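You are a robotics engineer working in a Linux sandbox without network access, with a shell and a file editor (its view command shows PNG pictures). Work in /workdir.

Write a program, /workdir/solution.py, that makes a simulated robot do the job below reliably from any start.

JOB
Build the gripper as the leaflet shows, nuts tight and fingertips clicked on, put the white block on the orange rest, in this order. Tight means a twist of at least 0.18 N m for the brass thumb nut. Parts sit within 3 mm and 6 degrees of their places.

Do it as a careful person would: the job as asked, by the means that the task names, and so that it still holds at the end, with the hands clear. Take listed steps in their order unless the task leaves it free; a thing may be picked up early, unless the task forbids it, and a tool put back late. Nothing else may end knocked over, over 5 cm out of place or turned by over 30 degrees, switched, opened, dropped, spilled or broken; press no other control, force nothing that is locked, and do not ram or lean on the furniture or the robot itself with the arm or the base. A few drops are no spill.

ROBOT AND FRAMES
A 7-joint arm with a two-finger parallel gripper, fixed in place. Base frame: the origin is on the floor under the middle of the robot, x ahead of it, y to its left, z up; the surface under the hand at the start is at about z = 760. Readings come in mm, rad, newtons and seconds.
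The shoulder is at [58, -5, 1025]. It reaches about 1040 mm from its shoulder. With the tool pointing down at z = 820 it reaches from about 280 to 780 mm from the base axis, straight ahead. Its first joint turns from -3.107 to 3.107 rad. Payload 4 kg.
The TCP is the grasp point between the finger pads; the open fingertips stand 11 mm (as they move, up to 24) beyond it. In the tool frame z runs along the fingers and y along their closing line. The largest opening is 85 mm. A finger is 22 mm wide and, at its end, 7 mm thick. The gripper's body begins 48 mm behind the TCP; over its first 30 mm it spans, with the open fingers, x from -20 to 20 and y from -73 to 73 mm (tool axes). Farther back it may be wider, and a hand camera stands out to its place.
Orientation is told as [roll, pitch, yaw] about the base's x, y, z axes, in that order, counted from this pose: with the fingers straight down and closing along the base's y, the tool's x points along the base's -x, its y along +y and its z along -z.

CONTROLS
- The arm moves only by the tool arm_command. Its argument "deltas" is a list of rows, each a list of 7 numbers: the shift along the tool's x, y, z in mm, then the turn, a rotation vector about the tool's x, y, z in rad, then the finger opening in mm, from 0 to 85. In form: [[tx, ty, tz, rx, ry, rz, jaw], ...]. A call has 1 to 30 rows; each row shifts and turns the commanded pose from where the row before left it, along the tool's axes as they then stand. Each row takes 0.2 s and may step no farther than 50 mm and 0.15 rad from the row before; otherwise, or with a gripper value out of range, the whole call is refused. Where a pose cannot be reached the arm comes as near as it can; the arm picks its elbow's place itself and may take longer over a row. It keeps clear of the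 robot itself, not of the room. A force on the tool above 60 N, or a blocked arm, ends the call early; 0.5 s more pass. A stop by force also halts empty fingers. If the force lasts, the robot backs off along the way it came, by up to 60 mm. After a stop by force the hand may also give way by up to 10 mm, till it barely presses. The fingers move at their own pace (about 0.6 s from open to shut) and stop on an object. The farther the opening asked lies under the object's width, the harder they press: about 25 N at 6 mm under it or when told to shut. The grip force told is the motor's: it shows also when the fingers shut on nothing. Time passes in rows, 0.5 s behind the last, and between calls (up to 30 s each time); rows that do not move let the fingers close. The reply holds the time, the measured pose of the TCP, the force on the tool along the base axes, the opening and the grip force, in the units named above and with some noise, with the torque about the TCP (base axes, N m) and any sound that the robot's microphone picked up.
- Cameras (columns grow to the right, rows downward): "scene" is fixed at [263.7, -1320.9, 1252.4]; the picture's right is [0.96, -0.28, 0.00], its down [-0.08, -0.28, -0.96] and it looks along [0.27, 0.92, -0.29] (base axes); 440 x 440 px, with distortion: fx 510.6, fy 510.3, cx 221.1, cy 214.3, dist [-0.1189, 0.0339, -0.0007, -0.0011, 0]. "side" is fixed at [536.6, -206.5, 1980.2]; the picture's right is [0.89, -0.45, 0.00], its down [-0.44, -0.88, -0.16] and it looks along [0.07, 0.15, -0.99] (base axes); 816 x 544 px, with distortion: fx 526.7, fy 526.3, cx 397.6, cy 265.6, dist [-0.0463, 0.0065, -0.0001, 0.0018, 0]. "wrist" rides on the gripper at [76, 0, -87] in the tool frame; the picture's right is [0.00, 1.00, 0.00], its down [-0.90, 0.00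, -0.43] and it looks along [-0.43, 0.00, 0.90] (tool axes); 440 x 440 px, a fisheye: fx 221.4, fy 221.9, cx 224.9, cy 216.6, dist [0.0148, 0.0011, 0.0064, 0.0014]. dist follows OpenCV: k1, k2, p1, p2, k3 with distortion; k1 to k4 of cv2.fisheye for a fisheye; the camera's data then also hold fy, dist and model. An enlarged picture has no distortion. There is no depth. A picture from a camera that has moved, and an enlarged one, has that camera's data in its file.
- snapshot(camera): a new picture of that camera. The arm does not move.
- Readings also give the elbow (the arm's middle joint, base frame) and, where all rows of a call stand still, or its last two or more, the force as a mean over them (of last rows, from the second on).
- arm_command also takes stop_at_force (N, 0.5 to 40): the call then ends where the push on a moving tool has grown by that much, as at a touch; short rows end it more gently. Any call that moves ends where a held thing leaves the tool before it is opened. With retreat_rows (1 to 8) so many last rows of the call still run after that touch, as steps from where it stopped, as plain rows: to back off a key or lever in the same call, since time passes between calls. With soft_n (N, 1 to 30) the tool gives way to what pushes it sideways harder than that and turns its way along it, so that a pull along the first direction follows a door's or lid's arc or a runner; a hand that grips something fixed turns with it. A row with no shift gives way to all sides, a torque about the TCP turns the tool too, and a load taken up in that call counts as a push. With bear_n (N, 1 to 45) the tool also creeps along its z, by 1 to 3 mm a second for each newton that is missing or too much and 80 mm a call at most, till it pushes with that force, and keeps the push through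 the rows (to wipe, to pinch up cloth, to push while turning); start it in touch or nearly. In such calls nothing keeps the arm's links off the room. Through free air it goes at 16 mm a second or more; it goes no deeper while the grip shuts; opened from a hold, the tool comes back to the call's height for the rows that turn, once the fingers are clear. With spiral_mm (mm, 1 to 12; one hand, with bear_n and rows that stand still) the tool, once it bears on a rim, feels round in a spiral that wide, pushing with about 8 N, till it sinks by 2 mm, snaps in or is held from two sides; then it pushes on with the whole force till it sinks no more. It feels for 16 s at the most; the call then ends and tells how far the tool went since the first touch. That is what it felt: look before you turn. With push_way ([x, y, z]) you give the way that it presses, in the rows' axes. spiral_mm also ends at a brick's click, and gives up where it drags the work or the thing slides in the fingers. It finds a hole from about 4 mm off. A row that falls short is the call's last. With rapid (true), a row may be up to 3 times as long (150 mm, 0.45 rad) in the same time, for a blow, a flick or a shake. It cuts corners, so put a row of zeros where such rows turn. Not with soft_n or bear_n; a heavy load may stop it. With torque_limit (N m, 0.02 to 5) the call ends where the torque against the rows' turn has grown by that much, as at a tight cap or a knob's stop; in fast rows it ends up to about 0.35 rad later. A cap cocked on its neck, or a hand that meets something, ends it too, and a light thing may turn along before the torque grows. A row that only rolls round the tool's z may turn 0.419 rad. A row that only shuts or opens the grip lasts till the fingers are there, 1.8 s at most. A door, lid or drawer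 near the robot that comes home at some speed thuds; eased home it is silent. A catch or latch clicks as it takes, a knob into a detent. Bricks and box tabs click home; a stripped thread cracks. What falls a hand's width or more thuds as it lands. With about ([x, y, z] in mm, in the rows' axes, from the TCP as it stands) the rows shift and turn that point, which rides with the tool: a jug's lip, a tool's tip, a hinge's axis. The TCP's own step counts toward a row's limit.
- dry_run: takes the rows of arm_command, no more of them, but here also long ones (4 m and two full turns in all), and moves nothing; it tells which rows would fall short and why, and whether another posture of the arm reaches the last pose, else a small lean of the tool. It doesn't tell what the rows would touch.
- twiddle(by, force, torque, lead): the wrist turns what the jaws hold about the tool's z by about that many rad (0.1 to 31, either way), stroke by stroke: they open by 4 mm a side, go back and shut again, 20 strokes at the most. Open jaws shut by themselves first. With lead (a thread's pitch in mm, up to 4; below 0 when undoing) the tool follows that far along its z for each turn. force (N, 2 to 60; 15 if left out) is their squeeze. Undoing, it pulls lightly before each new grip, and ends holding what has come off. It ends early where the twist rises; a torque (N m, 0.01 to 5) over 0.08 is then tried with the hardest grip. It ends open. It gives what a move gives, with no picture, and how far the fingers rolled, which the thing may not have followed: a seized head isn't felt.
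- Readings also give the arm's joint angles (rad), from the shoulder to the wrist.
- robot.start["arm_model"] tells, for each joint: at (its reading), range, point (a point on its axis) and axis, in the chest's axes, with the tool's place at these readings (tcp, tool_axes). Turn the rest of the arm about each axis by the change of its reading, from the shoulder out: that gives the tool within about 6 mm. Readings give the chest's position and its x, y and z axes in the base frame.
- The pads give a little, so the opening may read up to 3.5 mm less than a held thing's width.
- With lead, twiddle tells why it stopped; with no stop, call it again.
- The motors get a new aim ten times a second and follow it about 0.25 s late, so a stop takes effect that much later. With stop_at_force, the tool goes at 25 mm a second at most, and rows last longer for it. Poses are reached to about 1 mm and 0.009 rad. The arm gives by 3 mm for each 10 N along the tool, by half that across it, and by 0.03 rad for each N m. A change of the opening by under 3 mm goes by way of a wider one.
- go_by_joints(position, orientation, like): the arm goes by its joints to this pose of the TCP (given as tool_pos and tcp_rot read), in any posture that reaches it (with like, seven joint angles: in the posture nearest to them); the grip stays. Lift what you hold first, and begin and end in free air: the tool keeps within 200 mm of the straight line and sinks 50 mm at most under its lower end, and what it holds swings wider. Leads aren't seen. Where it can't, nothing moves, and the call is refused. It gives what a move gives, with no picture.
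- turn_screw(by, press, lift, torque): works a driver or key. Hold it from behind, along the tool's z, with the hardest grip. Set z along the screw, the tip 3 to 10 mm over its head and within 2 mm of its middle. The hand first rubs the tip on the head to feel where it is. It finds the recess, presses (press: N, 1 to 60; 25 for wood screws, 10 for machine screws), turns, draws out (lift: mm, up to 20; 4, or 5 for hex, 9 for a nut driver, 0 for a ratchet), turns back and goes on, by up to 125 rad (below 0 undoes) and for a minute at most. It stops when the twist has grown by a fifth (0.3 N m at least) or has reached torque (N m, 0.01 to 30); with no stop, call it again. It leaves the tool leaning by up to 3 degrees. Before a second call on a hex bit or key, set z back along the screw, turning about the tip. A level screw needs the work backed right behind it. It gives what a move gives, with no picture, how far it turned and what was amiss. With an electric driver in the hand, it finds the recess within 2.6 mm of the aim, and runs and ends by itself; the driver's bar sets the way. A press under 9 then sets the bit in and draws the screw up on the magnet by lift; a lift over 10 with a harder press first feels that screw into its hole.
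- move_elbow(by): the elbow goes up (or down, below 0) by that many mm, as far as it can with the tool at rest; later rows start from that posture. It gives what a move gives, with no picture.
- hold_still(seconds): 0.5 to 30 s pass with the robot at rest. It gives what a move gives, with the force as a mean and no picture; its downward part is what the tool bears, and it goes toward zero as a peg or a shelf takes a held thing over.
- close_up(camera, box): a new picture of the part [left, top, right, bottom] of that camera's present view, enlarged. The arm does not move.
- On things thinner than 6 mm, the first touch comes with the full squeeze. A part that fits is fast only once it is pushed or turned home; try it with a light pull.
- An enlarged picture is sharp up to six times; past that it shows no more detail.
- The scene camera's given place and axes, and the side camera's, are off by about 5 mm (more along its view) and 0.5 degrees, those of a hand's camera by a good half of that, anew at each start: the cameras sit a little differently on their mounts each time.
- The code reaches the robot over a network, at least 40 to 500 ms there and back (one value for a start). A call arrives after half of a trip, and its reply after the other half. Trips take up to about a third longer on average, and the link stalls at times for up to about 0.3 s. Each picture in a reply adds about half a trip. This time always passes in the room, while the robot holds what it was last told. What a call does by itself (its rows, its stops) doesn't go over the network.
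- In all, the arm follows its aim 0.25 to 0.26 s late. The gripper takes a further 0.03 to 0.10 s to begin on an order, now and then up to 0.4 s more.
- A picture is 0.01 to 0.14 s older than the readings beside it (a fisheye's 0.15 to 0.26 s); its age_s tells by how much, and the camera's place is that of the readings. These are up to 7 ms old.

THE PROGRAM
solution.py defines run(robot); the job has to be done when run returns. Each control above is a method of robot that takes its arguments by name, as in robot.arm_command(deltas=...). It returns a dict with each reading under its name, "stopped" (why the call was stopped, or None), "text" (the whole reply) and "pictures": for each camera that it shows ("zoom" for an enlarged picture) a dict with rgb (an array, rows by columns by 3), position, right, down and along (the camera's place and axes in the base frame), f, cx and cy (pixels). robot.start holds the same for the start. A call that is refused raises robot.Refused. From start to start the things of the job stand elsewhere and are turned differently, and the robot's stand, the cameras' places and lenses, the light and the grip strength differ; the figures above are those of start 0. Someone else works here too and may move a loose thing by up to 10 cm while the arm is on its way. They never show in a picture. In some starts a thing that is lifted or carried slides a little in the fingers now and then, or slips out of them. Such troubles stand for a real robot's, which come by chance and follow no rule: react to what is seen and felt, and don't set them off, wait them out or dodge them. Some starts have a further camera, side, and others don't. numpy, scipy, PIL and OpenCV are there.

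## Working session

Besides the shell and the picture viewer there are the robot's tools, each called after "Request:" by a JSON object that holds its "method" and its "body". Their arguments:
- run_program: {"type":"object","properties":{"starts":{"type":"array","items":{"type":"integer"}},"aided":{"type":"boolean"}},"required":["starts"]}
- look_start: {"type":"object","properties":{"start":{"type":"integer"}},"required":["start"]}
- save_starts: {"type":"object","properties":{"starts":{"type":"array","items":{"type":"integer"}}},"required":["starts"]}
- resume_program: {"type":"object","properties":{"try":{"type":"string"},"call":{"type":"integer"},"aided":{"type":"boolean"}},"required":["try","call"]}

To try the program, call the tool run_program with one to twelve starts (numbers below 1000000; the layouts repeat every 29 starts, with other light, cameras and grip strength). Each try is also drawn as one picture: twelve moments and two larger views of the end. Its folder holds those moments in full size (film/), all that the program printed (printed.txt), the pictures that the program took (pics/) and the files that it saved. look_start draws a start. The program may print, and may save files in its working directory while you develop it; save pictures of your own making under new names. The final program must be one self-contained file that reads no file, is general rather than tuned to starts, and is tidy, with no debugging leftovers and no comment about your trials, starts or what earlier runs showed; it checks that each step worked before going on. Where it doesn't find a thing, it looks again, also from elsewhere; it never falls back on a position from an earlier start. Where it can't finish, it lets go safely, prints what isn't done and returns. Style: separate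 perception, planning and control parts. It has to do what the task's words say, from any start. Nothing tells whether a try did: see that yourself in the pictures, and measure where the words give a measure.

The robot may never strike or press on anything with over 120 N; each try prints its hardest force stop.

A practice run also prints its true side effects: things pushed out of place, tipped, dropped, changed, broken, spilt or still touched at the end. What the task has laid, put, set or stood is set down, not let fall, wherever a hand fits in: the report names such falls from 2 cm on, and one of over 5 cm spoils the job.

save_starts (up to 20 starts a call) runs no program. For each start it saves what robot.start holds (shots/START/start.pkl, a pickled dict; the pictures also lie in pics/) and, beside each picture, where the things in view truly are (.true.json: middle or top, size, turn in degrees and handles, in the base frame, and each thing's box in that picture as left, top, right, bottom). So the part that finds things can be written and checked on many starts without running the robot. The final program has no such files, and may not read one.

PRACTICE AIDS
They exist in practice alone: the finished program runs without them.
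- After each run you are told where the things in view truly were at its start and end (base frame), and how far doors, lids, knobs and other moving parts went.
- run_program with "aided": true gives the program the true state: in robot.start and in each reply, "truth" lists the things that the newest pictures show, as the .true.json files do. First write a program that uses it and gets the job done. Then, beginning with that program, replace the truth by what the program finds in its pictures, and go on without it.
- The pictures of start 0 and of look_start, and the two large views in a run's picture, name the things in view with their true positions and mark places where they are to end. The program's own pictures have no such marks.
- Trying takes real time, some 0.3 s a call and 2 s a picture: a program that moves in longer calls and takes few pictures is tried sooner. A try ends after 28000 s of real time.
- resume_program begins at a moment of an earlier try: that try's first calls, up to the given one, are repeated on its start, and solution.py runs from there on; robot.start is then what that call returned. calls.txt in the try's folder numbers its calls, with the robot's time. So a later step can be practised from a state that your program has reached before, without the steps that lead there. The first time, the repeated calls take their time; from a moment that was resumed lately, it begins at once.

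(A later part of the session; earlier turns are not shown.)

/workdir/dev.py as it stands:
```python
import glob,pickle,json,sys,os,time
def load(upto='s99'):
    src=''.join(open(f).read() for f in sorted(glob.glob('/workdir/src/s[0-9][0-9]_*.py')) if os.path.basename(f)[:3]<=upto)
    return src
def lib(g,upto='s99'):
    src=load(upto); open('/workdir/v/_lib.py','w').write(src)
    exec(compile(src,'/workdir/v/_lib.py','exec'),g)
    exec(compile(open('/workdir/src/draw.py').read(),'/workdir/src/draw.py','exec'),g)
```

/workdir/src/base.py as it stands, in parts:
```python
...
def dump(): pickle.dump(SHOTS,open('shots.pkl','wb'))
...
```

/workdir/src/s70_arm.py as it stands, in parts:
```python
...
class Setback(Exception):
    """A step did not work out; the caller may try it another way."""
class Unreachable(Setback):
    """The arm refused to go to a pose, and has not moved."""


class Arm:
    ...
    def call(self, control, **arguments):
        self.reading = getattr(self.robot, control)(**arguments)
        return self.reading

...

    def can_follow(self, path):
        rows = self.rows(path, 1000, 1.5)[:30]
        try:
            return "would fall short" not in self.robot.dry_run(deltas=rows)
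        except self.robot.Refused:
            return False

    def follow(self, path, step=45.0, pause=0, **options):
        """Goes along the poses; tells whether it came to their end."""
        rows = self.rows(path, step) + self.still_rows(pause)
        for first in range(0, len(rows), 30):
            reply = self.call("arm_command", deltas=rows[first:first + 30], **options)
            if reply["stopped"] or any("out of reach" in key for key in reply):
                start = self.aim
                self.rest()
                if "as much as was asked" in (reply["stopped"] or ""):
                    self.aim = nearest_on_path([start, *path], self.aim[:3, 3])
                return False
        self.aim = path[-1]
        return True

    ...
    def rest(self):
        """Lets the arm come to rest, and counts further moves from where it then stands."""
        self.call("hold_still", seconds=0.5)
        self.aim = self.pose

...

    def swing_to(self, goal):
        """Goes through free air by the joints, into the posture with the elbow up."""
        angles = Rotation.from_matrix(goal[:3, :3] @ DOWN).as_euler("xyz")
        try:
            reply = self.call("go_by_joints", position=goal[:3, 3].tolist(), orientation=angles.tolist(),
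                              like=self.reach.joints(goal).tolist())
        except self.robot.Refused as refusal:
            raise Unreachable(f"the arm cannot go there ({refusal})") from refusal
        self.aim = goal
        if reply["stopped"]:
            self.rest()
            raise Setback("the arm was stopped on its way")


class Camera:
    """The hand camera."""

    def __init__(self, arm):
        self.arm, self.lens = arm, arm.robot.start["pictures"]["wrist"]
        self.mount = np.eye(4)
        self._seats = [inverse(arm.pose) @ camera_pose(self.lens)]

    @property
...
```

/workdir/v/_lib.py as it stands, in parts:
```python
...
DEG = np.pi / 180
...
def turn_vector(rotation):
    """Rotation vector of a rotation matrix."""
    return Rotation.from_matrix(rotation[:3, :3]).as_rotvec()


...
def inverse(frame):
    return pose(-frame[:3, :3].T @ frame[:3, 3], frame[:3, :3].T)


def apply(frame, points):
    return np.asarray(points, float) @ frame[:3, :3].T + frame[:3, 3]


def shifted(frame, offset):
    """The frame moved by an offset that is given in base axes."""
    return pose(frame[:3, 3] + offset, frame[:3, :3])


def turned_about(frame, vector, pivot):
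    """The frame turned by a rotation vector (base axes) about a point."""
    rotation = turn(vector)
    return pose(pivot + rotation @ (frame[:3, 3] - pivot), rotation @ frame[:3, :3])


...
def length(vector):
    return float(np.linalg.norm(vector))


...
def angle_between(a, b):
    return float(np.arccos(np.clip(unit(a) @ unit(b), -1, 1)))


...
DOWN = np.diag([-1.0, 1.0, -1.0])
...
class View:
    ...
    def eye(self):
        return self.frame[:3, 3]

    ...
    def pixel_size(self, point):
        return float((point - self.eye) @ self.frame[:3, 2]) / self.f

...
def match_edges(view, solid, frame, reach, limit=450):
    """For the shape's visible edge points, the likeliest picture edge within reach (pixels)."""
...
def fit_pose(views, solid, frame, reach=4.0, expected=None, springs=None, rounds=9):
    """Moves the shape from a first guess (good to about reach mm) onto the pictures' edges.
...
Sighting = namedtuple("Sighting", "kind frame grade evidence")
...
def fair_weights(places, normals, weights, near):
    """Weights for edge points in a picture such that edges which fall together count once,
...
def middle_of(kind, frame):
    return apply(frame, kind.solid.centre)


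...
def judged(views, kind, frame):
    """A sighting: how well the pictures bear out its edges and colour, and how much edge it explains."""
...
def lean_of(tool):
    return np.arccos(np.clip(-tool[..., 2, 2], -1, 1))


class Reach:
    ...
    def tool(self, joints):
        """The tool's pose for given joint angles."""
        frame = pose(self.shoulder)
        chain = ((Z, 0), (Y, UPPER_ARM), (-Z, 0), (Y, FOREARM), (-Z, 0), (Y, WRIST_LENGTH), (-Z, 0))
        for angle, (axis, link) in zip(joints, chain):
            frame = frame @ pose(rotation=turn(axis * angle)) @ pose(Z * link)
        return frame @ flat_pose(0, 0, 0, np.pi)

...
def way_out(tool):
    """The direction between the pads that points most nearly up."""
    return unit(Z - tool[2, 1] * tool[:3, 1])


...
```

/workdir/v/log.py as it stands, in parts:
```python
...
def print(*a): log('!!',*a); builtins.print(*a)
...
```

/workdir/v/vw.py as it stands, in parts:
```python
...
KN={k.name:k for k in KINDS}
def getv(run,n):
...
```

```bash
cd /workdir && python - <<'E'
s=open('src/s70_arm.py').read()
old=s[s.index("    def swing_to(self, goal):"):s.index("class Camera:")]
new='''    def swing_to(self, goal, halvings=2):
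        """Goes through free air by the joints, into the posture with the elbow up; in legs if it has to."""
        angles, joints = Rotation.from_matrix(goal[:3, :3] @ DOWN).as_euler("xyz"), self.reach.joints(goal)
        try:
            reply = self.call("go_by_joints", position=goal[:3, 3].tolist(), orientation=angles.tolist(),
                              like=joints.tolist())
        except self.robot.Refused as refusal:
            if not halvings:
                raise Unreachable(f"the arm cannot go there ({refusal})") from refusal
            self.swing_to(self.reach.tool((self.joints + joints) / 2), halvings - 1)
            return self.swing_to(goal, halvings - 1)
        self.aim = goal
        if reply["stopped"]:
            self.rest()
            raise Setback("the arm was stopped on its way")


'''
s=s.replace(old,new)
old=s[s.index("    def can_follow"):s.index("    def follow(")]
s=s.replace(old,'')
s=s.replace('"""The arm refused to go to a pose, and has not moved."""','"""The arm refused to go to a pose, and stands in free air."""')
open('src/s70_arm.py','w').write(s)
E
cat > v/h2.py <<'E'
from vw import *
import re
v=getv('022_start0',41); print([t for t in v.truth if t['name']=='gear arm'])
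E
./py v/h2.py; grep -n "stopped on its way\|slipped" -B7 runs/022_start7/log.txt | cut -c1-230 | head -70
```

```text
[{'name': 'gear arm', 'centre': [527.0, 89.0, 844.0], 'size': [81.0, 35.0, 21.0], 'yaw': -49.0, 'tilt': 3, 'foot_top_z': [831.0, 856.0]}, {'name': 'gear arm', 'centre': [565.0, 304.0, 780.0], 'size': [81.0, 35.0, 21.0], 'yaw': -1.0, 'tilt': 0, 'foot_top_z': [770.0, 791.0]}]
15-  inspect v22 g0.19 d[-0.4  1.   0. ] r[-0.  -0.   0.4] err[-0.6 -0.2  0.1] tilt0
16-STEP 1 seven call 78 clock 201 real 443 cpu 60
17-  id v23 seven g0.70 [ 508.  601.  777.] t20 err[ 0.1 -0.8  1. ] tilt22 3s
18-  id v25 thumb nut g0.79 [ 496.  542.  770.] t24 err[ 0.7 -0.4  0.3] tilt24 1s
19-  to_seat None
20-  to_mat 3.6(g2.2 s0.5 e0.9) w6 o17/13 lean 18/38 1s
21-  confirm v27 d[ 0.1 -0.2 -0. ] r[ 0.  0. -0.] err[ 0.3 -0.9  1. ] tilt22
22:!! gear arm with seven teeth: it slipped out of the fingers
--
28-  hand v32 g0.52 d [-0.6  0.   0.3] r [-0.   0.2 -0. ] err[ 0.  -1.   0.4] tilt0 aim d[-0.1  0.6 -0.9] r[ 0.2  0.1  0.3]
29-   #122 arm_com {'stop_at_force': 2.5} z805.3 F [ 0.1  1.1  0.2] Tz 0.00 w6.0 g31 stopped in row 10: FORCE 
30-  id v33 seven g0.72 [ 401.  515.  781.] t0 err[ 0.6 -0.5  0.8] tilt0 1s
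31-  to_seat 0.4(g0.3 s0.1 e0.0) w13 o24/20 lean 0/0 0s
32-  confirm v35 d[-0.1  0.1 -0. ] r[-0. -0.  0.] err[ 0.5 -0.4  0.8] tilt0
33-  took w12.9 g33
34-   #141 go_by_j {} z891.1 F [ 0.1  0.2  0.1] Tz -0.01 w0.0 g26 the held thing left the tool; the commanded pose is now the measured one {'heard': 'thud'}
35:!! gear arm with seven teeth: the arm was stopped on its way
36:!! gear arm with seven teeth: it slipped out of the fingers
--
65-  slide True [ 1.1  0.2  0.5] F [ 0.3 -0.3  0.8]
66-  hand v88 g0.44 d [ 0.   0.1 -0. ] r [-0.   0.2  0. ] err[ 0.7  0.2  0.4] tilt0 aim d[ 0.5 -0.5 -0.2] r[-0.1  0.  -0.1]
67-  misfit 1.2
68-  inspect v89 g0.77 d[ 0.8  0.4  0. ] r[-0.  -0.   0.2] err[-0.8  0.3  0.8] tilt0
69-STEP 2 six call 323 clock 728 real 1158 cpu 121
70-  to_seat 0.4(g0.3 s0.1 e0.0) w13 o24/20 lean 0/0 1s
71-  confirm v90 d[ 0.1  0.4  0. ] r[-0.  0.  0.] err[ 0.8 -0.5  0.8] tilt0
72:!! gear arm with six teeth: it slipped out of the fingers
73-  id v92 six g0.72 [ 361.  399.  781.] t0 err[ 0.4  0.4  0.8] tilt0 1s
74-  to_seat 0.4(g0.3 s0.1 e0.0) w13 o24/20 lean 0/0 0s
75-  confirm v94 d[ 0.2  0.1  0. ] r[-0.   0.   0.1] err[ 0.5  0.2  0.8] tilt0
76-  took w12.9 g33
77-   #350 go_by_j {} z890.5 F [ 0.2  0.7 -1.1] Tz 0.01 w0.0 g27 the held thing left the tool; the commanded pose is now the measured one 
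78:!! gear arm with six teeth: the arm was stopped on its way
79:!! gear arm with six teeth: it slipped out of the fingers
```

```bash
cd /workdir && sed -n 22,27p runs/022_start7/log.txt | cut -c1-200; echo ...; sed -n 34,62p runs/022_start7/log.txt | cut -c1-200; grep -c "slipped\|left the tool" runs/022_start*/log.txt; grep "slipped" runs/022_start*/printed.txt | cut -c1-100
```

```text
!! gear arm with seven teeth: it slipped out of the fingers
  id v29 seven g0.75 [ 516.  610.  771.] t0 err[-0.5 -0.3  0.8] tilt0 1s
  to_seat None
  to_mat 3.3(g1.7 s0.9 e0.8) w6 o17/13 lean 15/15 1s
  confirm v31 d[ 0.4 -0.2  0. ] r[-0.  0.  0.] err[-0.1 -0.6  0.8] tilt0
  took w6.0 g31
...
   #141 go_by_j {} z891.1 F [ 0.1  0.2  0.1] Tz -0.01 w0.0 g26 the held thing left the tool; the commanded pose is now the measured one {'heard': 'thud'}
!! gear arm with seven teeth: the arm was stopped on its way
!! gear arm with seven teeth: it slipped out of the fingers
  id v36 right finger g0.80 [ 500. -243.  777.] t8 err[ 0.3 -0.2  0.8] tilt9 2s
  id v38 link g0.76 [ 253.  349.  771.] t0 err[ 0.2  0.3  0.8] tilt0 2s
  id v40 six g0.72 [ 362.  409.  781.] t0 err[ 0.5 -0.1  0.8] tilt0 2s
  id v42 left finger g0.76 [ 454. -103.  779.] t0 err[-0.2  0.7  0.6] tilt0 1s
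  id v44 link g0.74 [ 290.  541.  781.] t0 err[ 1.  -0.5  0.8] tilt0 2s
  id v46 link g0.11 [ 220.  440.  764.] t102 err[-33.4  91.4  -5.8] tilt0 2s
  id v48 link g0.30 [ 558. -515.  772.] t104 err[ 304.6 -864.5    2.1] tilt0 1s
  id v50 link g0.22 [ 234. -292.  767.] t78 err[ -19.4 -640.9   -3.2] tilt0 1s
  id v52 link g0.28 [ 713.  791.  788.] t85 err[ 424.1  249.6    7.7] tilt0 1s
  id v54 link g0.19 [ 586.   42.  770.] t99 err[ 333.3 -307.2    0. ] tilt0 1s
  id v56 link g0.17 [ 221.  254.  759.] t90 err[-31.7 -95.4 -11.4] tilt0 1s
  id v58 link g0.23 [ 219.   24.  757.] t67 err[ -34.4 -325.4  -13. ] tilt0 1s
  id v60 link g0.08 [ 140. -212.  771.] t0 err[-113.1 -561.3    0.8] tilt0 1s
  id v62 link g0.26 [ 717.  789.  777.] t94 err[427.5 248.   -3.3] tilt0 1s
  id v64 link g0.10 [ 581. -174.  781.] t103 err[ 327.9 -522.9   11.2] tilt0 1s
survey v73 cover 0.88; right finger 0.79; left finger 0.65; six 0.67; six 0.61; link 0.75; fingertip 0.84; link 0.58; thumb nut 0.77; fingertip 0.64; thumb nut 0.76; servo 0.44; spacer 0.83; spacer 0.
  id v74 right finger g0.79 [ 501. -243.  776.] t9 err[ 0.5 -0.3  0.1] tilt9 1s
  id v76 link g0.77 [ 253.  349.  771.] t0 err[ 0.2  0.   0.8] tilt0 1s
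  id v78 six g0.73 [ 361.  409.  781.] t0 err[ 0.4 -0.3  0.8] tilt0 1s
  id v80 left finger g0.76 [ 454. -104.  779.] t0 err[-0.2  0.5  0.6] tilt0 2s
  id v82 seven g0.76 [ 453.  402.  781.] t0 err[ 0.6 -0.1  0.8] tilt0 2s
  id v84 thumb nut g0.72 [ 493.  359.  773.] t52 err[ 0.2  0.1  1.4] tilt51 1s
  to_seat 0.4(g0.3 s0.1 e0.0) w13 o24/20 lean 0/0 0s
  confirm v86 d[-0.1 -0.2 -0. ] r[-0.   0.   0.1] err[ 0.4 -0.3  0.8] tilt0
  took w13.0 g33
  hand v87 g0.40 d [-0.1  0.1 -0.7] r [-0.   0.6 -0. ] err[ 0.2  0.6  0.7] tilt0 aim d[ 0.6 -0.9 -0.3] r[ 0.1 -0.1 -0.1]
runs/022_start0/log.txt:0
runs/022_start1/log.txt:0
runs/022_start2/log.txt:0
runs/022_start3/log.txt:0
runs/022_start4/log.txt:0
runs/022_start5/log.txt:0
runs/022_start6/log.txt:0
runs/022_start7/log.txt:6
runs/022_start8/log.txt:0
runs/022_start9/log.txt:0
runs/022_start7/printed.txt:gear arm with seven teeth: it slipped out of the fingers
runs/022_start7/printed.txt:gear arm with seven teeth: it slipped out of the fingers
runs/022_start7/printed.txt:gear arm with six teeth: it slipped out of the fingers
runs/022_start7/printed.txt:gear arm with six teeth: it slipped out of the fingers
```

```bash
cd /workdir && cat > v/h3.py <<'E'
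from vw import *
import re
TN={'servo':'gripper servo','gear arm with seven teeth':'gear arm','gear arm with six teeth':'gear arm','link':'finger link','left finger':'gripper finger','right finger':'gripper finger','spacer':'nylon spacer','cover':'gear cover','thumb nut':'brass thumb nut','fingertip':'fingertip','white block':'white block'}
def cases(pat,first=True):
    for f in sorted(glob.glob('/workdir/runs/%s*/log.txt'%pat)):
        prev=''
        for l in open(f):
            if l.startswith('  hand') and (prev.startswith('  took') or not first):
                v=getv(f.split('/')[-2],int(re.match(r'  hand v(\d+)',l).group(1)))
                k=KN[v.S['load'][0]]; e=v.tool@v.S['load'][1]
                c=[t for t in v.truth if t['name']==TN[k.name]]
                if c: yield f.split('/')[-2],v,k,e,min(c,key=lambda t:length(middle_of(k,e)-t['centre']))
            if l.startswith('  took') or l.startswith('  hand'): prev=l
if __name__=='__main__':
  n=0
  for run,v,k,e,t in cases(sys.argv[1]):
    d=np.array(t['centre'])-middle_of(k,e); n+=1
    te=angle_between(e[:3,2],Z)/DEG
    if length(d)>2.0 or (t.get('tilt') is not None and abs(t['tilt']-te)>2.5): print(run[4:],v.n,k.name[-9:],'base',d,'tool',v.tool[:3,:3].T@d,'tilt',t.get('tilt'),'exp %.0f'%te,'lean %.0f'%(lean_of(v.tool)/DEG),'off',apply(v.S['load'][1],k.solid.centre))
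  print(n)
E
./py v/h3.py 02
```

```text
start0 18 servo base [-0.4  0.7 -6.1] tool [-1.5  0.4  5.9] tilt 3 exp 0 lean 7 off [ 0.7 -0.  30. ]
start1 34 six teeth base [ 0.4  0.5 -2.3] tool [-0.6  0.   2.3] tilt 6 exp 0 lean 0 off [-14.1  -2.1  15.4]
start1 40 link base [ 0.9  0.7 -1.6] tool [ 0.9 -0.7  1.6] tilt 3 exp 0 lean 0 off [-12.    0.   15.4]
start1 93 cover base [ 0.1 -0.5 -3.7] tool [-0.5  0.1  3.7] tilt 2 exp 0 lean 0 off [-13.7   0.   17. ]
start1 117 fingertip base [ 0.5  1.4 -1.5] tool [-1.4 -0.6  1.5] tilt 7 exp 0 lean 0 off [ 0.   0.  22.6]
start1 123 ite block base [ 0.2 -0.4 -3.3] tool [-0.4  0.2  3.3] tilt None exp 0 lean 0 off [ 6.   0.  22.2]
start2 72 spacer base [0.7 2.3 0.6] tool [ 2.4  0.1 -0.6] tilt 0 exp 0 lean 0 off [ 0.  -0.  24.1]
start2 116 ite block base [-0.1  0.3 -2.2] tool [ 0.3 -0.2  2.2] tilt None exp 0 lean 0 off [ 6.   0.  22.2]
start3 66 ht finger base [-1.   1.3 -5.4] tool [ 1.5 -0.5  5.4] tilt 7 exp 0 lean 0 off [-33.9  -1.5  18.2]
start3 86 cover base [-0.5  1.2 -3.1] tool [-1.2  0.5  3.1] tilt 2 exp 0 lean 0 off [13.7 -0.  18. ]
start3 101 fingertip base [-0.8  1.  -1.8] tool [ 1.  -0.7  1.8] tilt 1 exp 0 lean 0 off [ 0.   0.  22.6]
start3 112 ite block base [-0.8  1.8 -2.2] tool [-1.8  0.7  2.2] tilt None exp 0 lean 0 off [-6.   0.  22.2]
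start4 26 ven teeth base [-1.8  0.6 -0.9] tool [-1.6  1.   0.9] tilt 0 exp 0 lean 0 off [-14.    2.2  15.4]
start4 93 thumb nut base [-1.1  2.1 -0.7] tool [ 2.1 -1.1  0.7] tilt 1 exp 0 lean 0 off [ 0.  -0.  20.8]
start5 86 cover base [ 1.7  1.  -1.1] tool [1.9 0.5 1.1] tilt 0 exp 0 lean 0 off [-13.7   0.   18. ]
start5 100 thumb nut base [ 1.4 -2.7 -0.6] tool [1.2 0.1 2.8] tilt 12 exp 12 lean 55 off [-1.8 -0.  24.4]
start7 193 fingertip base [-0.9 -0.1 -3.3] tool [0.1 0.9 3.3] tilt 2 exp 0 lean 0 off [ 0.   0.  23.6]
start7 216 ite block base [-0.7 -0.7 -2.4] tool [-0.7 -0.7  2.4] tilt None exp 0 lean 0 off [ 6.   0.  22.2]
start8 32 ven teeth base [-0.9 -0.2 -1.8] tool [-0.4  0.9  1.8] tilt 0 exp 0 lean 0 off [-11.    2.2  15.4]
start8 115 ite block base [-0.4  1.  -9.2] tool [-0.3 -0.5  9.2] tilt None exp 0 lean 8 off [42. -0. 29.]
start9 68 spacer base [ 0.6  0.4 -2.5] tool [ 1.  -0.3  2.4] tilt 179 exp 0 lean 38 off [-3.  -0.  24.7]
start9 72 spacer base [-1.2  0.3  0.8] tool [ 1.1 -0.7 -0.8] tilt 180 exp 0 lean 0 off [ 0.  -0.  24.1]
start9 103 fingertip base [-0.3  2.2  3.2] tool [ 3.9 -0.3 -0.2] tilt 1 exp 0 lean 52 off [-3.   0.  22.9]
start9 119 ite block base [-0.7 -1.9 -1. ] tool [-1.  -1.9  0.9] tilt None exp 0 lean 8 off [42. -0. 29.]
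133
```

```bash
cd /workdir && cat > v/h4.py <<'E'
from h3 import *
def new(view,kind,expected,verbose=False):
    axes=view.tool[:3,:3]; pivot=view.tool[:3,3]+18*view.tool[:3,2]; down=-way_out(view.tool)
    def fitted(guess,reach,ss,exp):
        springs=[axes@np.diag(s)@axes.T for s in (ss,(3e6,1e3,3e6))]
        return judged([view],kind,fit_pose([view],kind.solid,guess,reach,exp,block_diag(*springs),rounds=7))
    first=fitted(expected,1.5,(150,300,80),expected); out=[]
    for slide,pitch in itertools.product((0,2.5,5,7.5,10),(0,-0.12,0.12)):
        g=shifted(turned_about(expected,axes[:,1]*pitch,pivot),down*slide)
        out.append(fitted(g,2.0,(SX,300,SZ),g))
    return first,out
SX,SZ=float(os.environ.get('SX',10)),float(os.environ.get('SZ',5))
res=[]
for run,v,k,e,t in cases(sys.argv[1]):
    first,out=new(v,k,e); ax=v.tool[:3,:3]
    f=lambda s:(s.grade,ax.T@(middle_of(k,s.frame)-middle_of(k,e)),(ax.T@turn_vector(s.frame[:3,:3]@e[:3,:3].T))[1]/DEG,angle_between(s.frame[:3,2],Z)/DEG)
    res.append((run[4:],v.n,k.name,ax.T@(np.array(t['centre'])-middle_of(k,e)),t.get('tilt'),angle_between(e[:3,2],Z)/DEG,f(first),[f(s) for s in out]))
pickle.dump(res,open('v/h4.pkl','wb'))
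E
time ./py v/h4.py 02
cat > v/h5.py <<'E'
import pickle,numpy as np,sys
np.set_printoptions(precision=1,suppress=True,linewidth=200)
res=pickle.load(open('/workdir/v/h4.pkl','rb'))
for run,n,k,d,tilt,te,first,out in res:
    best=max(out,key=lambda o:o[0])
    e1,e2=np.linalg.norm((first[1]-d)[[0,2]]),np.linalg.norm((best[1]-d)[[0,2]])
    if max(e1,e2)>1.7 or best[0]>first[0]+0.05: print('%s %3d %-9s true'%(run,n,k[-9:]),d,'t',tilt,'| first g%.2f'%first[0],first[1][[0,2]],'p%.0f'%first[2],'| best g%.2f'%best[0],best[1][[0,2]],'p%.0f t%.0f'%best[2:],'' if e2<1.7 else '<<')
E
python v/h5.py
```

```text
start0  18 servo     true [-1.5  0.4  5.9] t 3 | first g0.30 [ 0. -0.] p-3 | best g0.45 [-3.   6.7] p-4 t4 <<
start0  29 servo     true [0.5 0.5 0.2] t 0 | first g0.42 [-0.1 -0.2] p0 | best g0.50 [-0.2 -0.5] p-0 t0 
start1  22 servo     true [0.4 0.6 0.3] t 0 | first g0.43 [-0.2 -0.2] p0 | best g0.50 [-0.4 -0.5] p-0 t0 
start1  34 six teeth true [-0.6  0.   2.3] t 6 | first g0.16 [-0. -0.] p-2 | best g0.45 [-0.1  1.8] p6 t6 
start1  40 link      true [ 0.9 -0.7  1.6] t 3 | first g0.34 [0. 0.] p0 | best g0.54 [-0.2  1.1] p4 t4 
start1  54 link      true [-1.  -0.1  0.4] t 2 | first g0.39 [-0. -0.] p1 | best g0.60 [-0.5 -0.5] p3 t3 
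start1  75 ht finger true [-0.8  0.9  0.4] t 0 | first g0.46 [-0.1 -0.1] p-0 | best g0.51 [-0.4 -0.1] p-0 t0 
start1  87 spacer    true [-1.   0.2 -0.1] t 0 | first g0.40 [-0.  -0.1] p3 | best g0.50 [-0.9 -0.2] p-3 t3 
start1  93 cover     true [-0.5  0.1  3.7] t 2 | first g0.28 [-0.  0.] p1 | best g0.86 [-0.6  3.3] p2 t3 
start1 105 thumb nut true [0.5 0.3 1. ] t 0 | first g0.72 [0.2 0.2] p-1 | best g0.77 [0.2 0.5] p0 t0 
start1 110 fingertip true [0.8 0.1 0.6] t 0 | first g0.48 [0.2 0.2] p-2 | best g0.60 [ 0.5 -0.1] p4 t4 
start1 117 fingertip true [-1.4 -0.6  1.5] t 7 | first g0.41 [-0. -0.] p0 | best g0.43 [-1.  2.] p-9 t9 
start1 123 ite block true [-0.4  0.2  3.3] t None | first g0.38 [0. 0.] p1 | best g0.55 [-0.1  0.4] p-7 t7 <<
start2  32 ven teeth true [-0.1  0.5  1.1] t 0 | first g0.21 [0. 0.] p2 | best g0.32 [-0.4  2. ] p-1 t1 
start2  40 link      true [-0.5  0.4  1.4] t 1 | first g0.39 [0.1 0. ] p2 | best g0.47 [0.3 0.1] p2 t2 
start2  48 link      true [-0.1 -0.2  0.5] t 0 | first g0.31 [-0. -0.] p0 | best g0.37 [-0.1  0. ] p0 t0 
start2  62 ft finger true [ 1.7 -0.4  0.2] t 0 | first g0.31 [0.  0.1] p-1 | best g0.42 [ 0.8 -0.4] p-0 t0 
start2  66 ht finger true [0.1 0.6 1.7] t 0 | first g0.45 [ 0. -0.] p2 | best g0.51 [0.3 2.9] p-2 t2 
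start2  72 spacer    true [ 2.4  0.1 -0.6] t 0 | first g0.25 [0.1 0.1] p-2 | best g0.35 [0.4 0.4] p0 t0 <<
start2  78 spacer    true [0.8 0.6 1.3] t 0 | first g0.20 [-0. -0.] p-1 | best g0.32 [-0.9  1.2] p-0 t1 
start2  84 cover     true [ 0.4 -0.1  1.7] t 0 | first g0.66 [-0.1  0.2] p1 | best g0.77 [-0.5  1. ] p0 t0 
start2  88 thumb nut true [ 0.5 -0.2  1.1] t 11 | first g0.60 [-0.1 -0.1] p4 | best g0.73 [-1.6  1.2] p0 t12 <<
start2 105 fingertip true [0.  0.8 0.5] t 0 | first g0.49 [0.1 0.1] p-0 | best g0.55 [-0.   0.1] p3 t3 
start2 112 fingertip true [-1.1 -0.3  0.1] t 1 | first g0.26 [-0. -0.] p3 | best g0.55 [-1.5  1.3] p-11 t11 
start2 116 ite block true [ 0.3 -0.2  2.2] t None | first g0.57 [-0.  0.] p2 | best g0.60 [ 0.7 -0.7] p2 t2 <<
start3  22 servo     true [0.1 0.9 0.2] t 0 | first g0.33 [0.2 0.3] p0 | best g0.44 [ 1.2 -0.5] p0 t1 
start3  28 ven teeth true [-0.4  0.3 -0.1] t 0 | first g0.40 [-0.1 -0.1] p-0 | best g0.45 [-0.3 -0.3] p0 t0 
start3  40 link      true [0.2 0.7 1.5] t 1 | first g0.37 [0.1 0.2] p2 | best g0.44 [0.2 0.7] p-1 t1 
start3  44 link      true [-0.9  0.2 -0.1] t 1 | first g0.55 [-0.1 -0.1] p0 | best g0.61 [-0.4 -0. ] p0 t0 
start3  56 ft finger true [0.6 0.7 1.5] t 0 | first g0.31 [0.1 0. ] p2 | best g0.43 [-0.4  4.1] p-2 t2 <<
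start3  66 ht finger true [ 1.5 -0.5  5.4] t 7 | first g0.26 [0. 0.] p-1 | best g0.57 [0.8 5.1] p6 t6 
start3  80 spacer    true [ 0.7 -0.1 -1.7] t 0 | first g0.29 [-0.  -0.1] p3 | best g0.52 [-0.5 -0.7] p-1 t1 
start3  86 cover     true [-1.2  0.5  3.1] t 2 | first g0.41 [0.  0.1] p1 | best g0.80 [-0.8  3.1] p-2 t2 
start3  96 thumb nut true [-0.1 -0.7  1. ] t 0 | first g0.70 [-0.2 -0.2] p2 | best g0.77 [-1.4  1. ] p-1 t0 
start3 101 fingertip true [ 1.  -0.7  1.8] t 1 | first g0.43 [0. 0.] p-4 | best g0.62 [-0.2  2.2] p-1 t1 
start3 112 ite block true [-1.8  0.7  2.2] t None | first g0.15 [-0. -0.] p2 | best g0.41 [-0.7 -0.8] p-11 t11 <<
start4  20 servo     true [ 0.6  1.1 -0.2] t 1 | first g0.46 [0.1 0.1] p-0 | best g0.54 [ 0.3 -0. ] p-0 t0 
start4  26 ven teeth true [-1.6  1.   0.9] t 0 | first g0.46 [-0. -0.] p-0 | best g0.51 [-1.   1.2] p-1 t1 
start4  32 six teeth true [ 0.3 -0.2  0.8] t 0 | first g0.59 [0.2 0.2] p-0 | best g0.68 [0.1 0.9] p-1 t1 
start4  38 link      true [-0.4 -0.2 -1.3] t 1 | first g0.37 [-0. -0.] p-3 | best g0.59 [-0.7 -0.9] p-1 t1 
start4  43 link      true [ 0.4  0.4 -0. ] t 0 | first g0.44 [0. 0.] p1 | best g0.54 [0.1 1.7] p-2 t2 <<
start4  55 ft finger true [ 0.1  0.7 -0.1] t 0 | first g0.35 [0.1 0.1] p-0 | best g0.42 [-1.3  8.2] p-7 t7 <<
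start4  69 spacer    true [ 1.5 -0.4  0.1] t 0 | first g0.06 [-0. -0.] p0 | best g0.12 [-0.   1.6] p4 t4 <<
start4  75 spacer    true [ 0.7 -0.5 -1.5] t 0 | first g0.17 [-0.  -0.1] p3 | best g0.43 [-0.5 -0.8] p-1 t1 
start4  81 cover     true [ 0.6 -0.3  0.4] t 0 | first g0.76 [0.4 0.4] p-0 | best g0.85 [0.7 0.5] p0 t0 
start4  93 thumb nut true [ 2.1 -1.1  0.7] t 1 | first g0.22 [0.1 0.1] p-5 | best g0.72 [1.1 0.8] p1 t1 
start5  28 ven teeth true [-0.2 -0.1 -0.2] t 0 | first g0.27 [-0. -0.] p-1 | best g0.38 [-0.5 -0.5] p-0 t0 
start5  34 six teeth true [ 2.   0.1 -0. ] t 0 | first g0.48 [0.2 0.1] p-1 | best g0.55 [0.3 0.5] p-0 t0 <<
start5  51 link      true [ 0.6 -0.1  0.2] t 0 | first g0.56 [0. 0.] p1 | best g0.65 [-0.   1.2] p-1 t1 
start5  60 ft finger true [ 0.7  0.1 -0.4] t 0 | first g0.41 [0.2 0. ] p0 | best g0.47 [0.5 0.3] p-0 t0 
start5  74 spacer    true [ 1.2  0.6 -0.1] t 0 | first g0.15 [-0. -0.] p0 | best g0.16 [-0.9  1.3] p1 t1 <<
start5  80 spacer    true [-0.5  0.4  0.3] t 0 | first g0.25 [-0. -0.] p2 | best g0.39 [-0.8 -0.3] p-3 t3 
start5  86 cover     true [1.9 0.5 1.1] t 0 | first g0.34 [0.1 0.1] p-3 | best g0.78 [1.1 0.6] p0 t0 
start5 100 thumb nut true [1.2 0.1 2.8] t 12 | first g0.62 [0.1 0.2] p-2 | best g0.81 [-1.1  2.7] p0 t12 <<
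start5 104 thumb nut true [1.1 1.  0.5] t 0 | first g0.65 [0.1 0.1] p0 | best g0.65 [-0.7  1.3] p0 t0 <<
start5 111 fingertip true [ 1.3 -0.3  0.5] t 1 | first g0.22 [-0. -0.] p0 | best g0.57 [-0.  2.] p-1 t1 <<
start5 118 fingertip true [ 0.4 -0.   0.2] t 1 | first g0.45 [0.1 0.2] p-2 | best g0.59 [-0.5  1.7] p-1 t1 <<
start5 122 ite block true [0.4 0.6 1.5] t None | first g0.36 [0. 0.] p1 | best g0.51 [0.2 2.4] p-2 t2 
start7  20 servo     true [ 1.1 -0.6 -0.3] t 1 | first g0.38 [0.1 0.2] p-0 | best g0.51 [0.6 0.1] p0 t0 
start7  32 ven teeth true [0.3 0.  0.9] t 0 | first g0.46 [-0.2 -0.1] p-1 | best g0.53 [-0.9  0.8] p0 t1 
start7 158 ht finger true [0.5 1.2 1. ] t 1 | first g0.49 [-0. -0.] p1 | best g0.56 [0.1 0.6] p-0 t0 
start7 162 spacer    true [ 0.1 -0.1 -0. ] t 0 | first g0.09 [-0. -0.] p3 | best g0.17 [-0.6 -0.8] p0 t0 
start7 170 spacer    true [ 0.9  0.  -0.6] t 0 | first g0.30 [-0.  -0.1] p2 | best g0.45 [-0.4 -0.5] p-1 t1 
start7 182 thumb nut true [0.1 0.8 0.5] t 1 | first g0.58 [-0.1 -0.1] p3 | best g0.64 [-0.3 -0.3] p1 t1 
start7 188 thumb nut true [ 1.2 -0.   1. ] t 1 | first g0.29 [0.1 0.1] p-6 | best g0.78 [0.6 1.6] p-1 t0 
start7 193 fingertip true [0.1 0.9 3.3] t 2 | first g0.27 [0. 0.] p-1 | best g0.61 [-0.7  3.3] p-3 t3 
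start7 200 fingertip true [-1.   0.8  1.2] t 0 | first g0.50 [-0.1 -0.2] p1 | best g0.62 [-1.3  1.6] p-11 t11 
start7 216 ite block true [-0.7 -0.7  2.4] t None | first g0.57 [0. 0.] p1 | best g0.58 [-0.2  1.2] p0 t0 
start8  32 ven teeth true [-0.4  0.9  1.8] t 0 | first g0.30 [0. 0.] p1 | best g0.33 [-0.6  1.8] p-1 t1 
start8  52 link      true [ 0.8  0.1 -0.1] t 1 | first g0.46 [-0. -0.] p-2 | best g0.53 [-0.8  1.2] p-2 t2 <<
start8  77 spacer    true [ 0.5  0.1 -0. ] t 0 | first g0.44 [0.1 0.1] p-1 | best g0.51 [-0.6  1.6] p0 t0 <<
start8  85 cover     true [0.5 0.6 1. ] t 1 | first g0.60 [0.2 0.2] p0 | best g0.75 [0.4 0.7] p-0 t0 
start8  91 thumb nut true [-1.  -0.2  0.7] t 0 | first g0.34 [-0.1 -0.1] p6 | best g0.76 [-1.6  0.4] p1 t1 
start8 111 fingertip true [ 0.1  0.3 -0. ] t 0 | first g0.36 [-0. -0.] p3 | best g0.59 [-0.8 -0.7] p-0 t0 
start8 115 ite block true [-0.3 -0.5  9.2] t None | first g0.33 [-0.  0.] p-1 | best g0.63 [-1.1  7. ] p-5 t5 <<
start9  26 ven teeth true [ 0.  -0.4  1. ] t 1 | first g0.55 [0.1 0.2] p1 | best g0.61 [-0.3  1.5] p-0 t0 
start9  38 link      true [-1.6  0.9  0.4] t 0 | first g0.32 [0. 0.] p-1 | best g0.42 [-0.4 -0.6] p0 t0 
start9  42 link      true [0.3 1.  0.9] t 1 | first g0.39 [0. 0.] p0 | best g0.51 [-0.4  1.9] p-2 t2 
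start9  58 ft finger true [-0.1 -0.9  0.3] t 1 | first g0.36 [0. 0.] p-2 | best g0.54 [-0.7  1.8] p-4 t4 
start9  62 ht finger true [0.2 0.7 0.5] t 1 | first g0.64 [0.1 0. ] p0 | best g0.70 [0.3 1. ] p-1 t1 
start9  68 spacer    true [ 1.  -0.3  2.4] t 179 | first g0.07 [-0. -0.] p3 | best g0.58 [1.2 1.4] p0 t0 
start9  72 spacer    true [ 1.1 -0.7 -0.8] t 180 | first g0.16 [0.1 0.1] p-1 | best g0.17 [-0.6  1.5] p0 t0 <<
start9  78 spacer    true [ 0.6  0.5 -0.4] t 0 | first g0.31 [-0.1 -0.1] p-1 | best g0.43 [-0.8  1.1] p-0 t0 <<
start9  90 thumb nut true [ 0.8 -0.5  0.6] t 2 | first g0.34 [0.1 0.1] p-4 | best g0.70 [0.3 1.3] p-1 t1 
start9 103 fingertip true [ 3.9 -0.3 -0.2] t 1 | first g0.20 [0.1 0.2] p8 | best g0.51 [1.2 1.1] p-2 t3 <<
real	0m41.777s
user	0m41.771s
sys	0m0.160s
```

```bash
cd /workdir && K=1 N=3 ./py v/vw.py 022_start4 55 69 022_start3:112 022_start2:112 022_start1:123 022_start8:32
```

```text
(no output)
```

View /workdir/v/a.png

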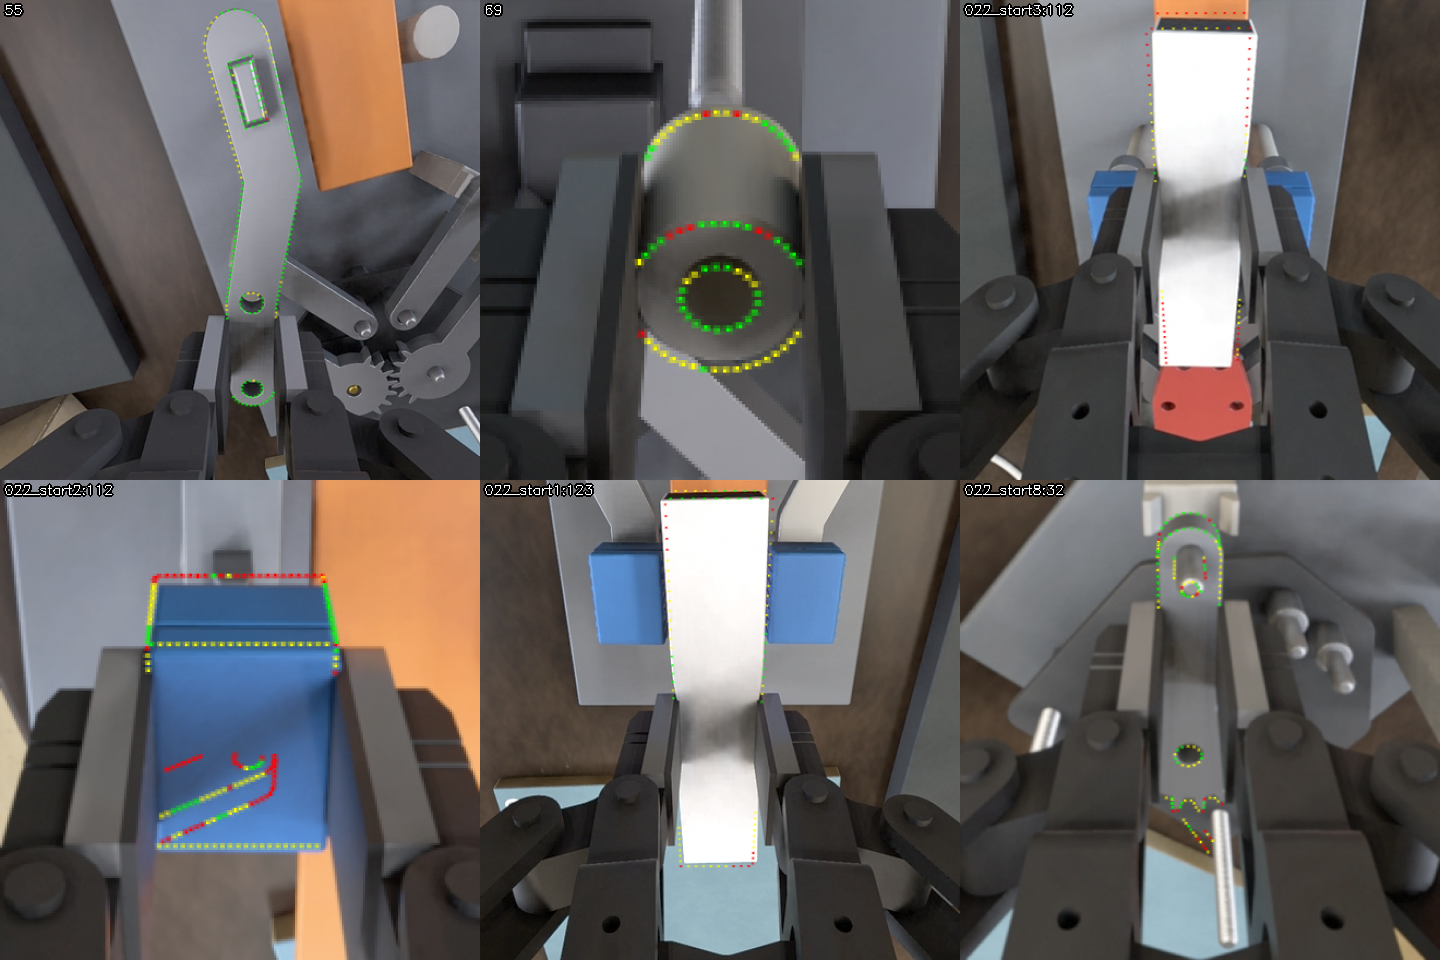

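```bash
cd /workdir && cat > v/h4.py <<'E'
from h3 import *
P=eval(os.environ.get('P','{}')); g=lambda k,d:P.get(k,d)
def edge_grade(view,kind,frame):
    m=match_edges(view,kind.solid,frame,2.4,limit=300)
    if m is None: return 0
    once,fair=fair_weights(m.pixels,m.normals,m.weights,2.6/view.pixel_size(middle_of(kind,frame)))
    return np.average(m.strength*np.exp(-0.5*(m.offsets/g('tol',1.2))**2),weights=fair)
def new(view,kind,expected):
    axes=view.tool[:3,:3]; pivot=apply(view.tool,(0,0,18)); down=-way_out(view.tool)
    lever=np.eye(6); lever[:3,3:]=np.cross(np.eye(3),pivot-middle_of(kind,expected)).T
    J=block_diag(axes.T,axes.T)@lever
    def fitted(guess,reach,st):
        f=fit_pose([view],kind.solid,guess,reach,guess,J.T@np.diag(st)@J,rounds=8)
        return Sighting(kind,f,edge_grade(view,kind,f),0)
    first=fitted(expected,2.0,(g('kx',12),g('ky',40),g('kz',12),g('kr',3e4),g('kp',1.5e4),g('kw',1.5e4))); out=[]
    for slide,pitch in itertools.product((1,3.5,6,8.5),(0,-0.1,0.1)):
        gs=shifted(turned_about(expected,axes[:,1]*pitch,pivot),down*slide)
        out.append(fitted(gs,2.0,(g('kx1',12),g('ky',40),g('kz1',2),g('kr',3e4),g('kp1',1e3),g('kw',1.5e4))))
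    return first,out
res=[]
if not os.path.exists('v/cases.pkl'): pickle.dump([(r,v.n,t) for r,v,k,e,t in cases(sys.argv[1])],open('v/cases.pkl','wb'))
for run,n,t in pickle.load(open('v/cases.pkl','rb')):
    v=getv(run,n); k=KN[v.S['load'][0]]; e=v.tool@v.S['load'][1]
    first,out=new(v,k,e); ax=v.tool[:3,:3]; pv=apply(v.tool,(0,0,18))
    f=lambda s:(s.grade,ax.T@(middle_of(k,s.frame)-middle_of(k,e)),(ax.T@turn_vector(s.frame[:3,:3]@e[:3,:3].T))/DEG,angle_between(s.frame[:3,2],Z)/DEG,ax.T@(apply(s.frame@inverse(e),pv)-pv))
    res.append((run[4:],v.n,k.name,ax.T@(np.array(t['centre'])-middle_of(k,e)),t.get('tilt'),angle_between(e[:3,2],Z)/DEG,f(first),[f(s) for s in out]))
pickle.dump(res,open(os.environ.get('O','v/h4.pkl'),'wb'))
E
cat > v/h5.py <<'E'
import pickle,numpy as np,sys
np.set_printoptions(precision=1,suppress=True,linewidth=200)
res=pickle.load(open(sys.argv[1],'rb')); V=len(sys.argv)>2
for M in (0.04,0.07,0.1,0.14):
  E=[];T=[]
  for run,n,k,d,tilt,te,first,out in res:
    best=max(out,key=lambda o:o[0]); ch=best if best[0]>first[0]+M else first
    e=(ch[1]-d); E.append(e); tt=0 if tilt is None else abs(min(tilt,180-tilt)-ch[3]); T.append(tt)
    if V and M==0.07 and (np.linalg.norm(e[[0,2]])>1.7 or ch is best or tt>2.5): print('%s %3d %-9s true'%(run[5:],n,k[-9:]),d,'t',tilt,'| g%.2f'%first[0],first[1][[0,2]],'p%.0f'%first[2][1],'| g%.2f'%best[0],best[1][[0,2]],'piv',best[4][[0,2]],'p%.0f'%best[2][1],'S' if ch is best else '','' if np.linalg.norm(e[[0,2]])<1.7 and tt<2.5 else '<<')
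  E=np.array(E); print(M,'mean',E.mean(0).round(2).tolist(),'sd',E.std(0).round(2).tolist(),'n>1.7',(np.linalg.norm(E[:,[0,2]],axis=1)>1.7).sum(),'tilt>2.5',(np.array(T)>2.5).sum(),'g %.3f'%np.mean([r[6][0] for r in res]))
E
./py v/h4.py 02; python v/h5.py v/h4.pkl v
```

```text
0.04 mean [-0.31, 0.03, -0.31] sd [0.69, 0.5, 0.73] n>1.7 12 tilt>2.5 4 g 0.672
0  18 servo     true [-1.5  0.4  5.9] t 3 | g0.30 [0.7 0.4] p-0 | g0.54 [-2.   5.2] piv [-1.3  5.2] p-3 S 
1  34 six teeth true [-0.6  0.   2.3] t 6 | g0.23 [-0.2 -0.1] p0 | g0.66 [-0.2  2.1] piv [-0.   0.7] p5 S 
1  40 link      true [ 0.9 -0.7  1.6] t 3 | g0.48 [0.  0.1] p0 | g0.69 [-0.2  1.2] piv [-0.   0.5] p3 S 
1  54 link      true [-1.  -0.1  0.4] t 2 | g0.41 [-0.2  0.1] p0 | g0.70 [-0.5 -0.4] piv [-0.5 -1. ] p3 S 
1 117 fingertip true [-1.4 -0.6  1.5] t 7 | g0.44 [-0.2 -0. ] p0 | g0.46 [-1.1  2.4] piv [-0.4  2.5] p-10  <<
1 123 ite block true [-0.4  0.2  3.3] t None | g0.78 [0.2 0.2] p1 | g0.80 [0.2 0.3] piv [0.1 0.4] p1  <<
2  40 link      true [-0.5  0.4  1.4] t 1 | g0.57 [0.3 0.1] p-0 | g0.68 [-0.1  2. ] piv [-0.1  2.1] p0 S 
2  72 spacer    true [ 2.4  0.1 -0.6] t 0 | g0.63 [0.6 0.3] p0 | g0.61 [0.2 0.9] piv [0.2 0.9] p1  <<
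2 116 ite block true [ 0.3 -0.2  2.2] t None | g0.73 [ 0.4 -0.1] p1 | g0.75 [ 0.5 -0.2] piv [ 0.4 -0.1] p1  <<
3  66 ht finger true [ 1.5 -0.5  5.4] t 7 | g0.41 [0.2 0.2] p0 | g0.71 [0.2 5.7] piv [-0.   2.2] p6 S 
3  80 spacer    true [ 0.7 -0.1 -1.7] t 0 | g0.62 [-0.7 -0.4] p-0 | g0.61 [-0.5 -0.8] piv [-0.4 -0.8] p-1  <<
3  86 cover     true [-1.2  0.5  3.1] t 2 | g0.60 [-0.2  1.2] p-0 | g0.85 [-0.8  3. ] piv [-0.8  2.5] p-2 S 
3 101 fingertip true [ 1.  -0.7  1.8] t 1 | g0.70 [0.8 0.8] p0 | g0.78 [-0.1  2.1] piv [-0.1  2.1] p-1 S 
3 108 fingertip true [-0.7  0.4  0.8] t 1 | g0.66 [0.3 0.3] p0 | g0.81 [0.1 0.5] piv [-0.2  0.5] p3 S 
3 112 ite block true [-1.8  0.7  2.2] t None | g0.71 [-0.4 -0.3] p1 | g0.70 [-0.1 -0.1] piv [-0.2 -0.3] p1  <<
4  75 spacer    true [ 0.7 -0.5 -1.5] t 0 | g0.57 [-0.7 -0.5] p-0 | g0.57 [-0.5 -0.8] piv [-0.4 -0.8] p-1  <<
5  38 link      true [ 1.1 -0.7 -0.8] t 1 | g0.59 [-0.  -0.2] p-0 | g0.67 [-0.   0.1] piv [-0.1 -0.2] p-2 S 
5 100 thumb nut true [1.2 0.1 2.8] t 12 | g0.73 [0.3 0.6] p-0 | g0.85 [-0.7  2.1] piv [-0.7  2.1] p0 S <<
7 193 fingertip true [0.1 0.9 3.3] t 2 | g0.64 [1.2 0.9] p-0 | g0.71 [-0.7  3.2] piv [-0.4  3.3] p-3 S 
7 216 ite block true [-0.7 -0.7  2.4] t None | g0.77 [ 0.2 -0. ] p1 | g0.79 [ 0.2 -0. ] piv [0.1 0.1] p1  <<
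8 115 ite block true [-0.3 -0.5  9.2] t None | g0.33 [ 0. -0.] p0 | g0.80 [-1.9  6.2] piv [-1.6  4.9] p-2 S <<
9  42 link      true [0.3 1.  0.9] t 1 | g0.69 [0.1 0.1] p0 | g0.78 [-0.1  1.1] piv [-0.1  0.8] p-1 S 
9 103 fingertip true [ 3.9 -0.3 -0.2] t 1 | g0.60 [1.4 0.8] p-1 | g0.40 [-5.6  6.3] piv [-6.7  5.8] p12  <<
0.07 mean [-0.29, 0.03, -0.36] sd [0.69, 0.5, 0.73] n>1.7 11 tilt>2.5 1 g 0.672
0.1 mean [-0.26, 0.03, -0.4] sd [0.69, 0.5, 0.75] n>1.7 12 tilt>2.5 1 g 0.672
0.14 mean [-0.25, 0.03, -0.43] sd [0.69, 0.5, 0.76] n>1.7 12 tilt>2.5 1 g 0.672
```

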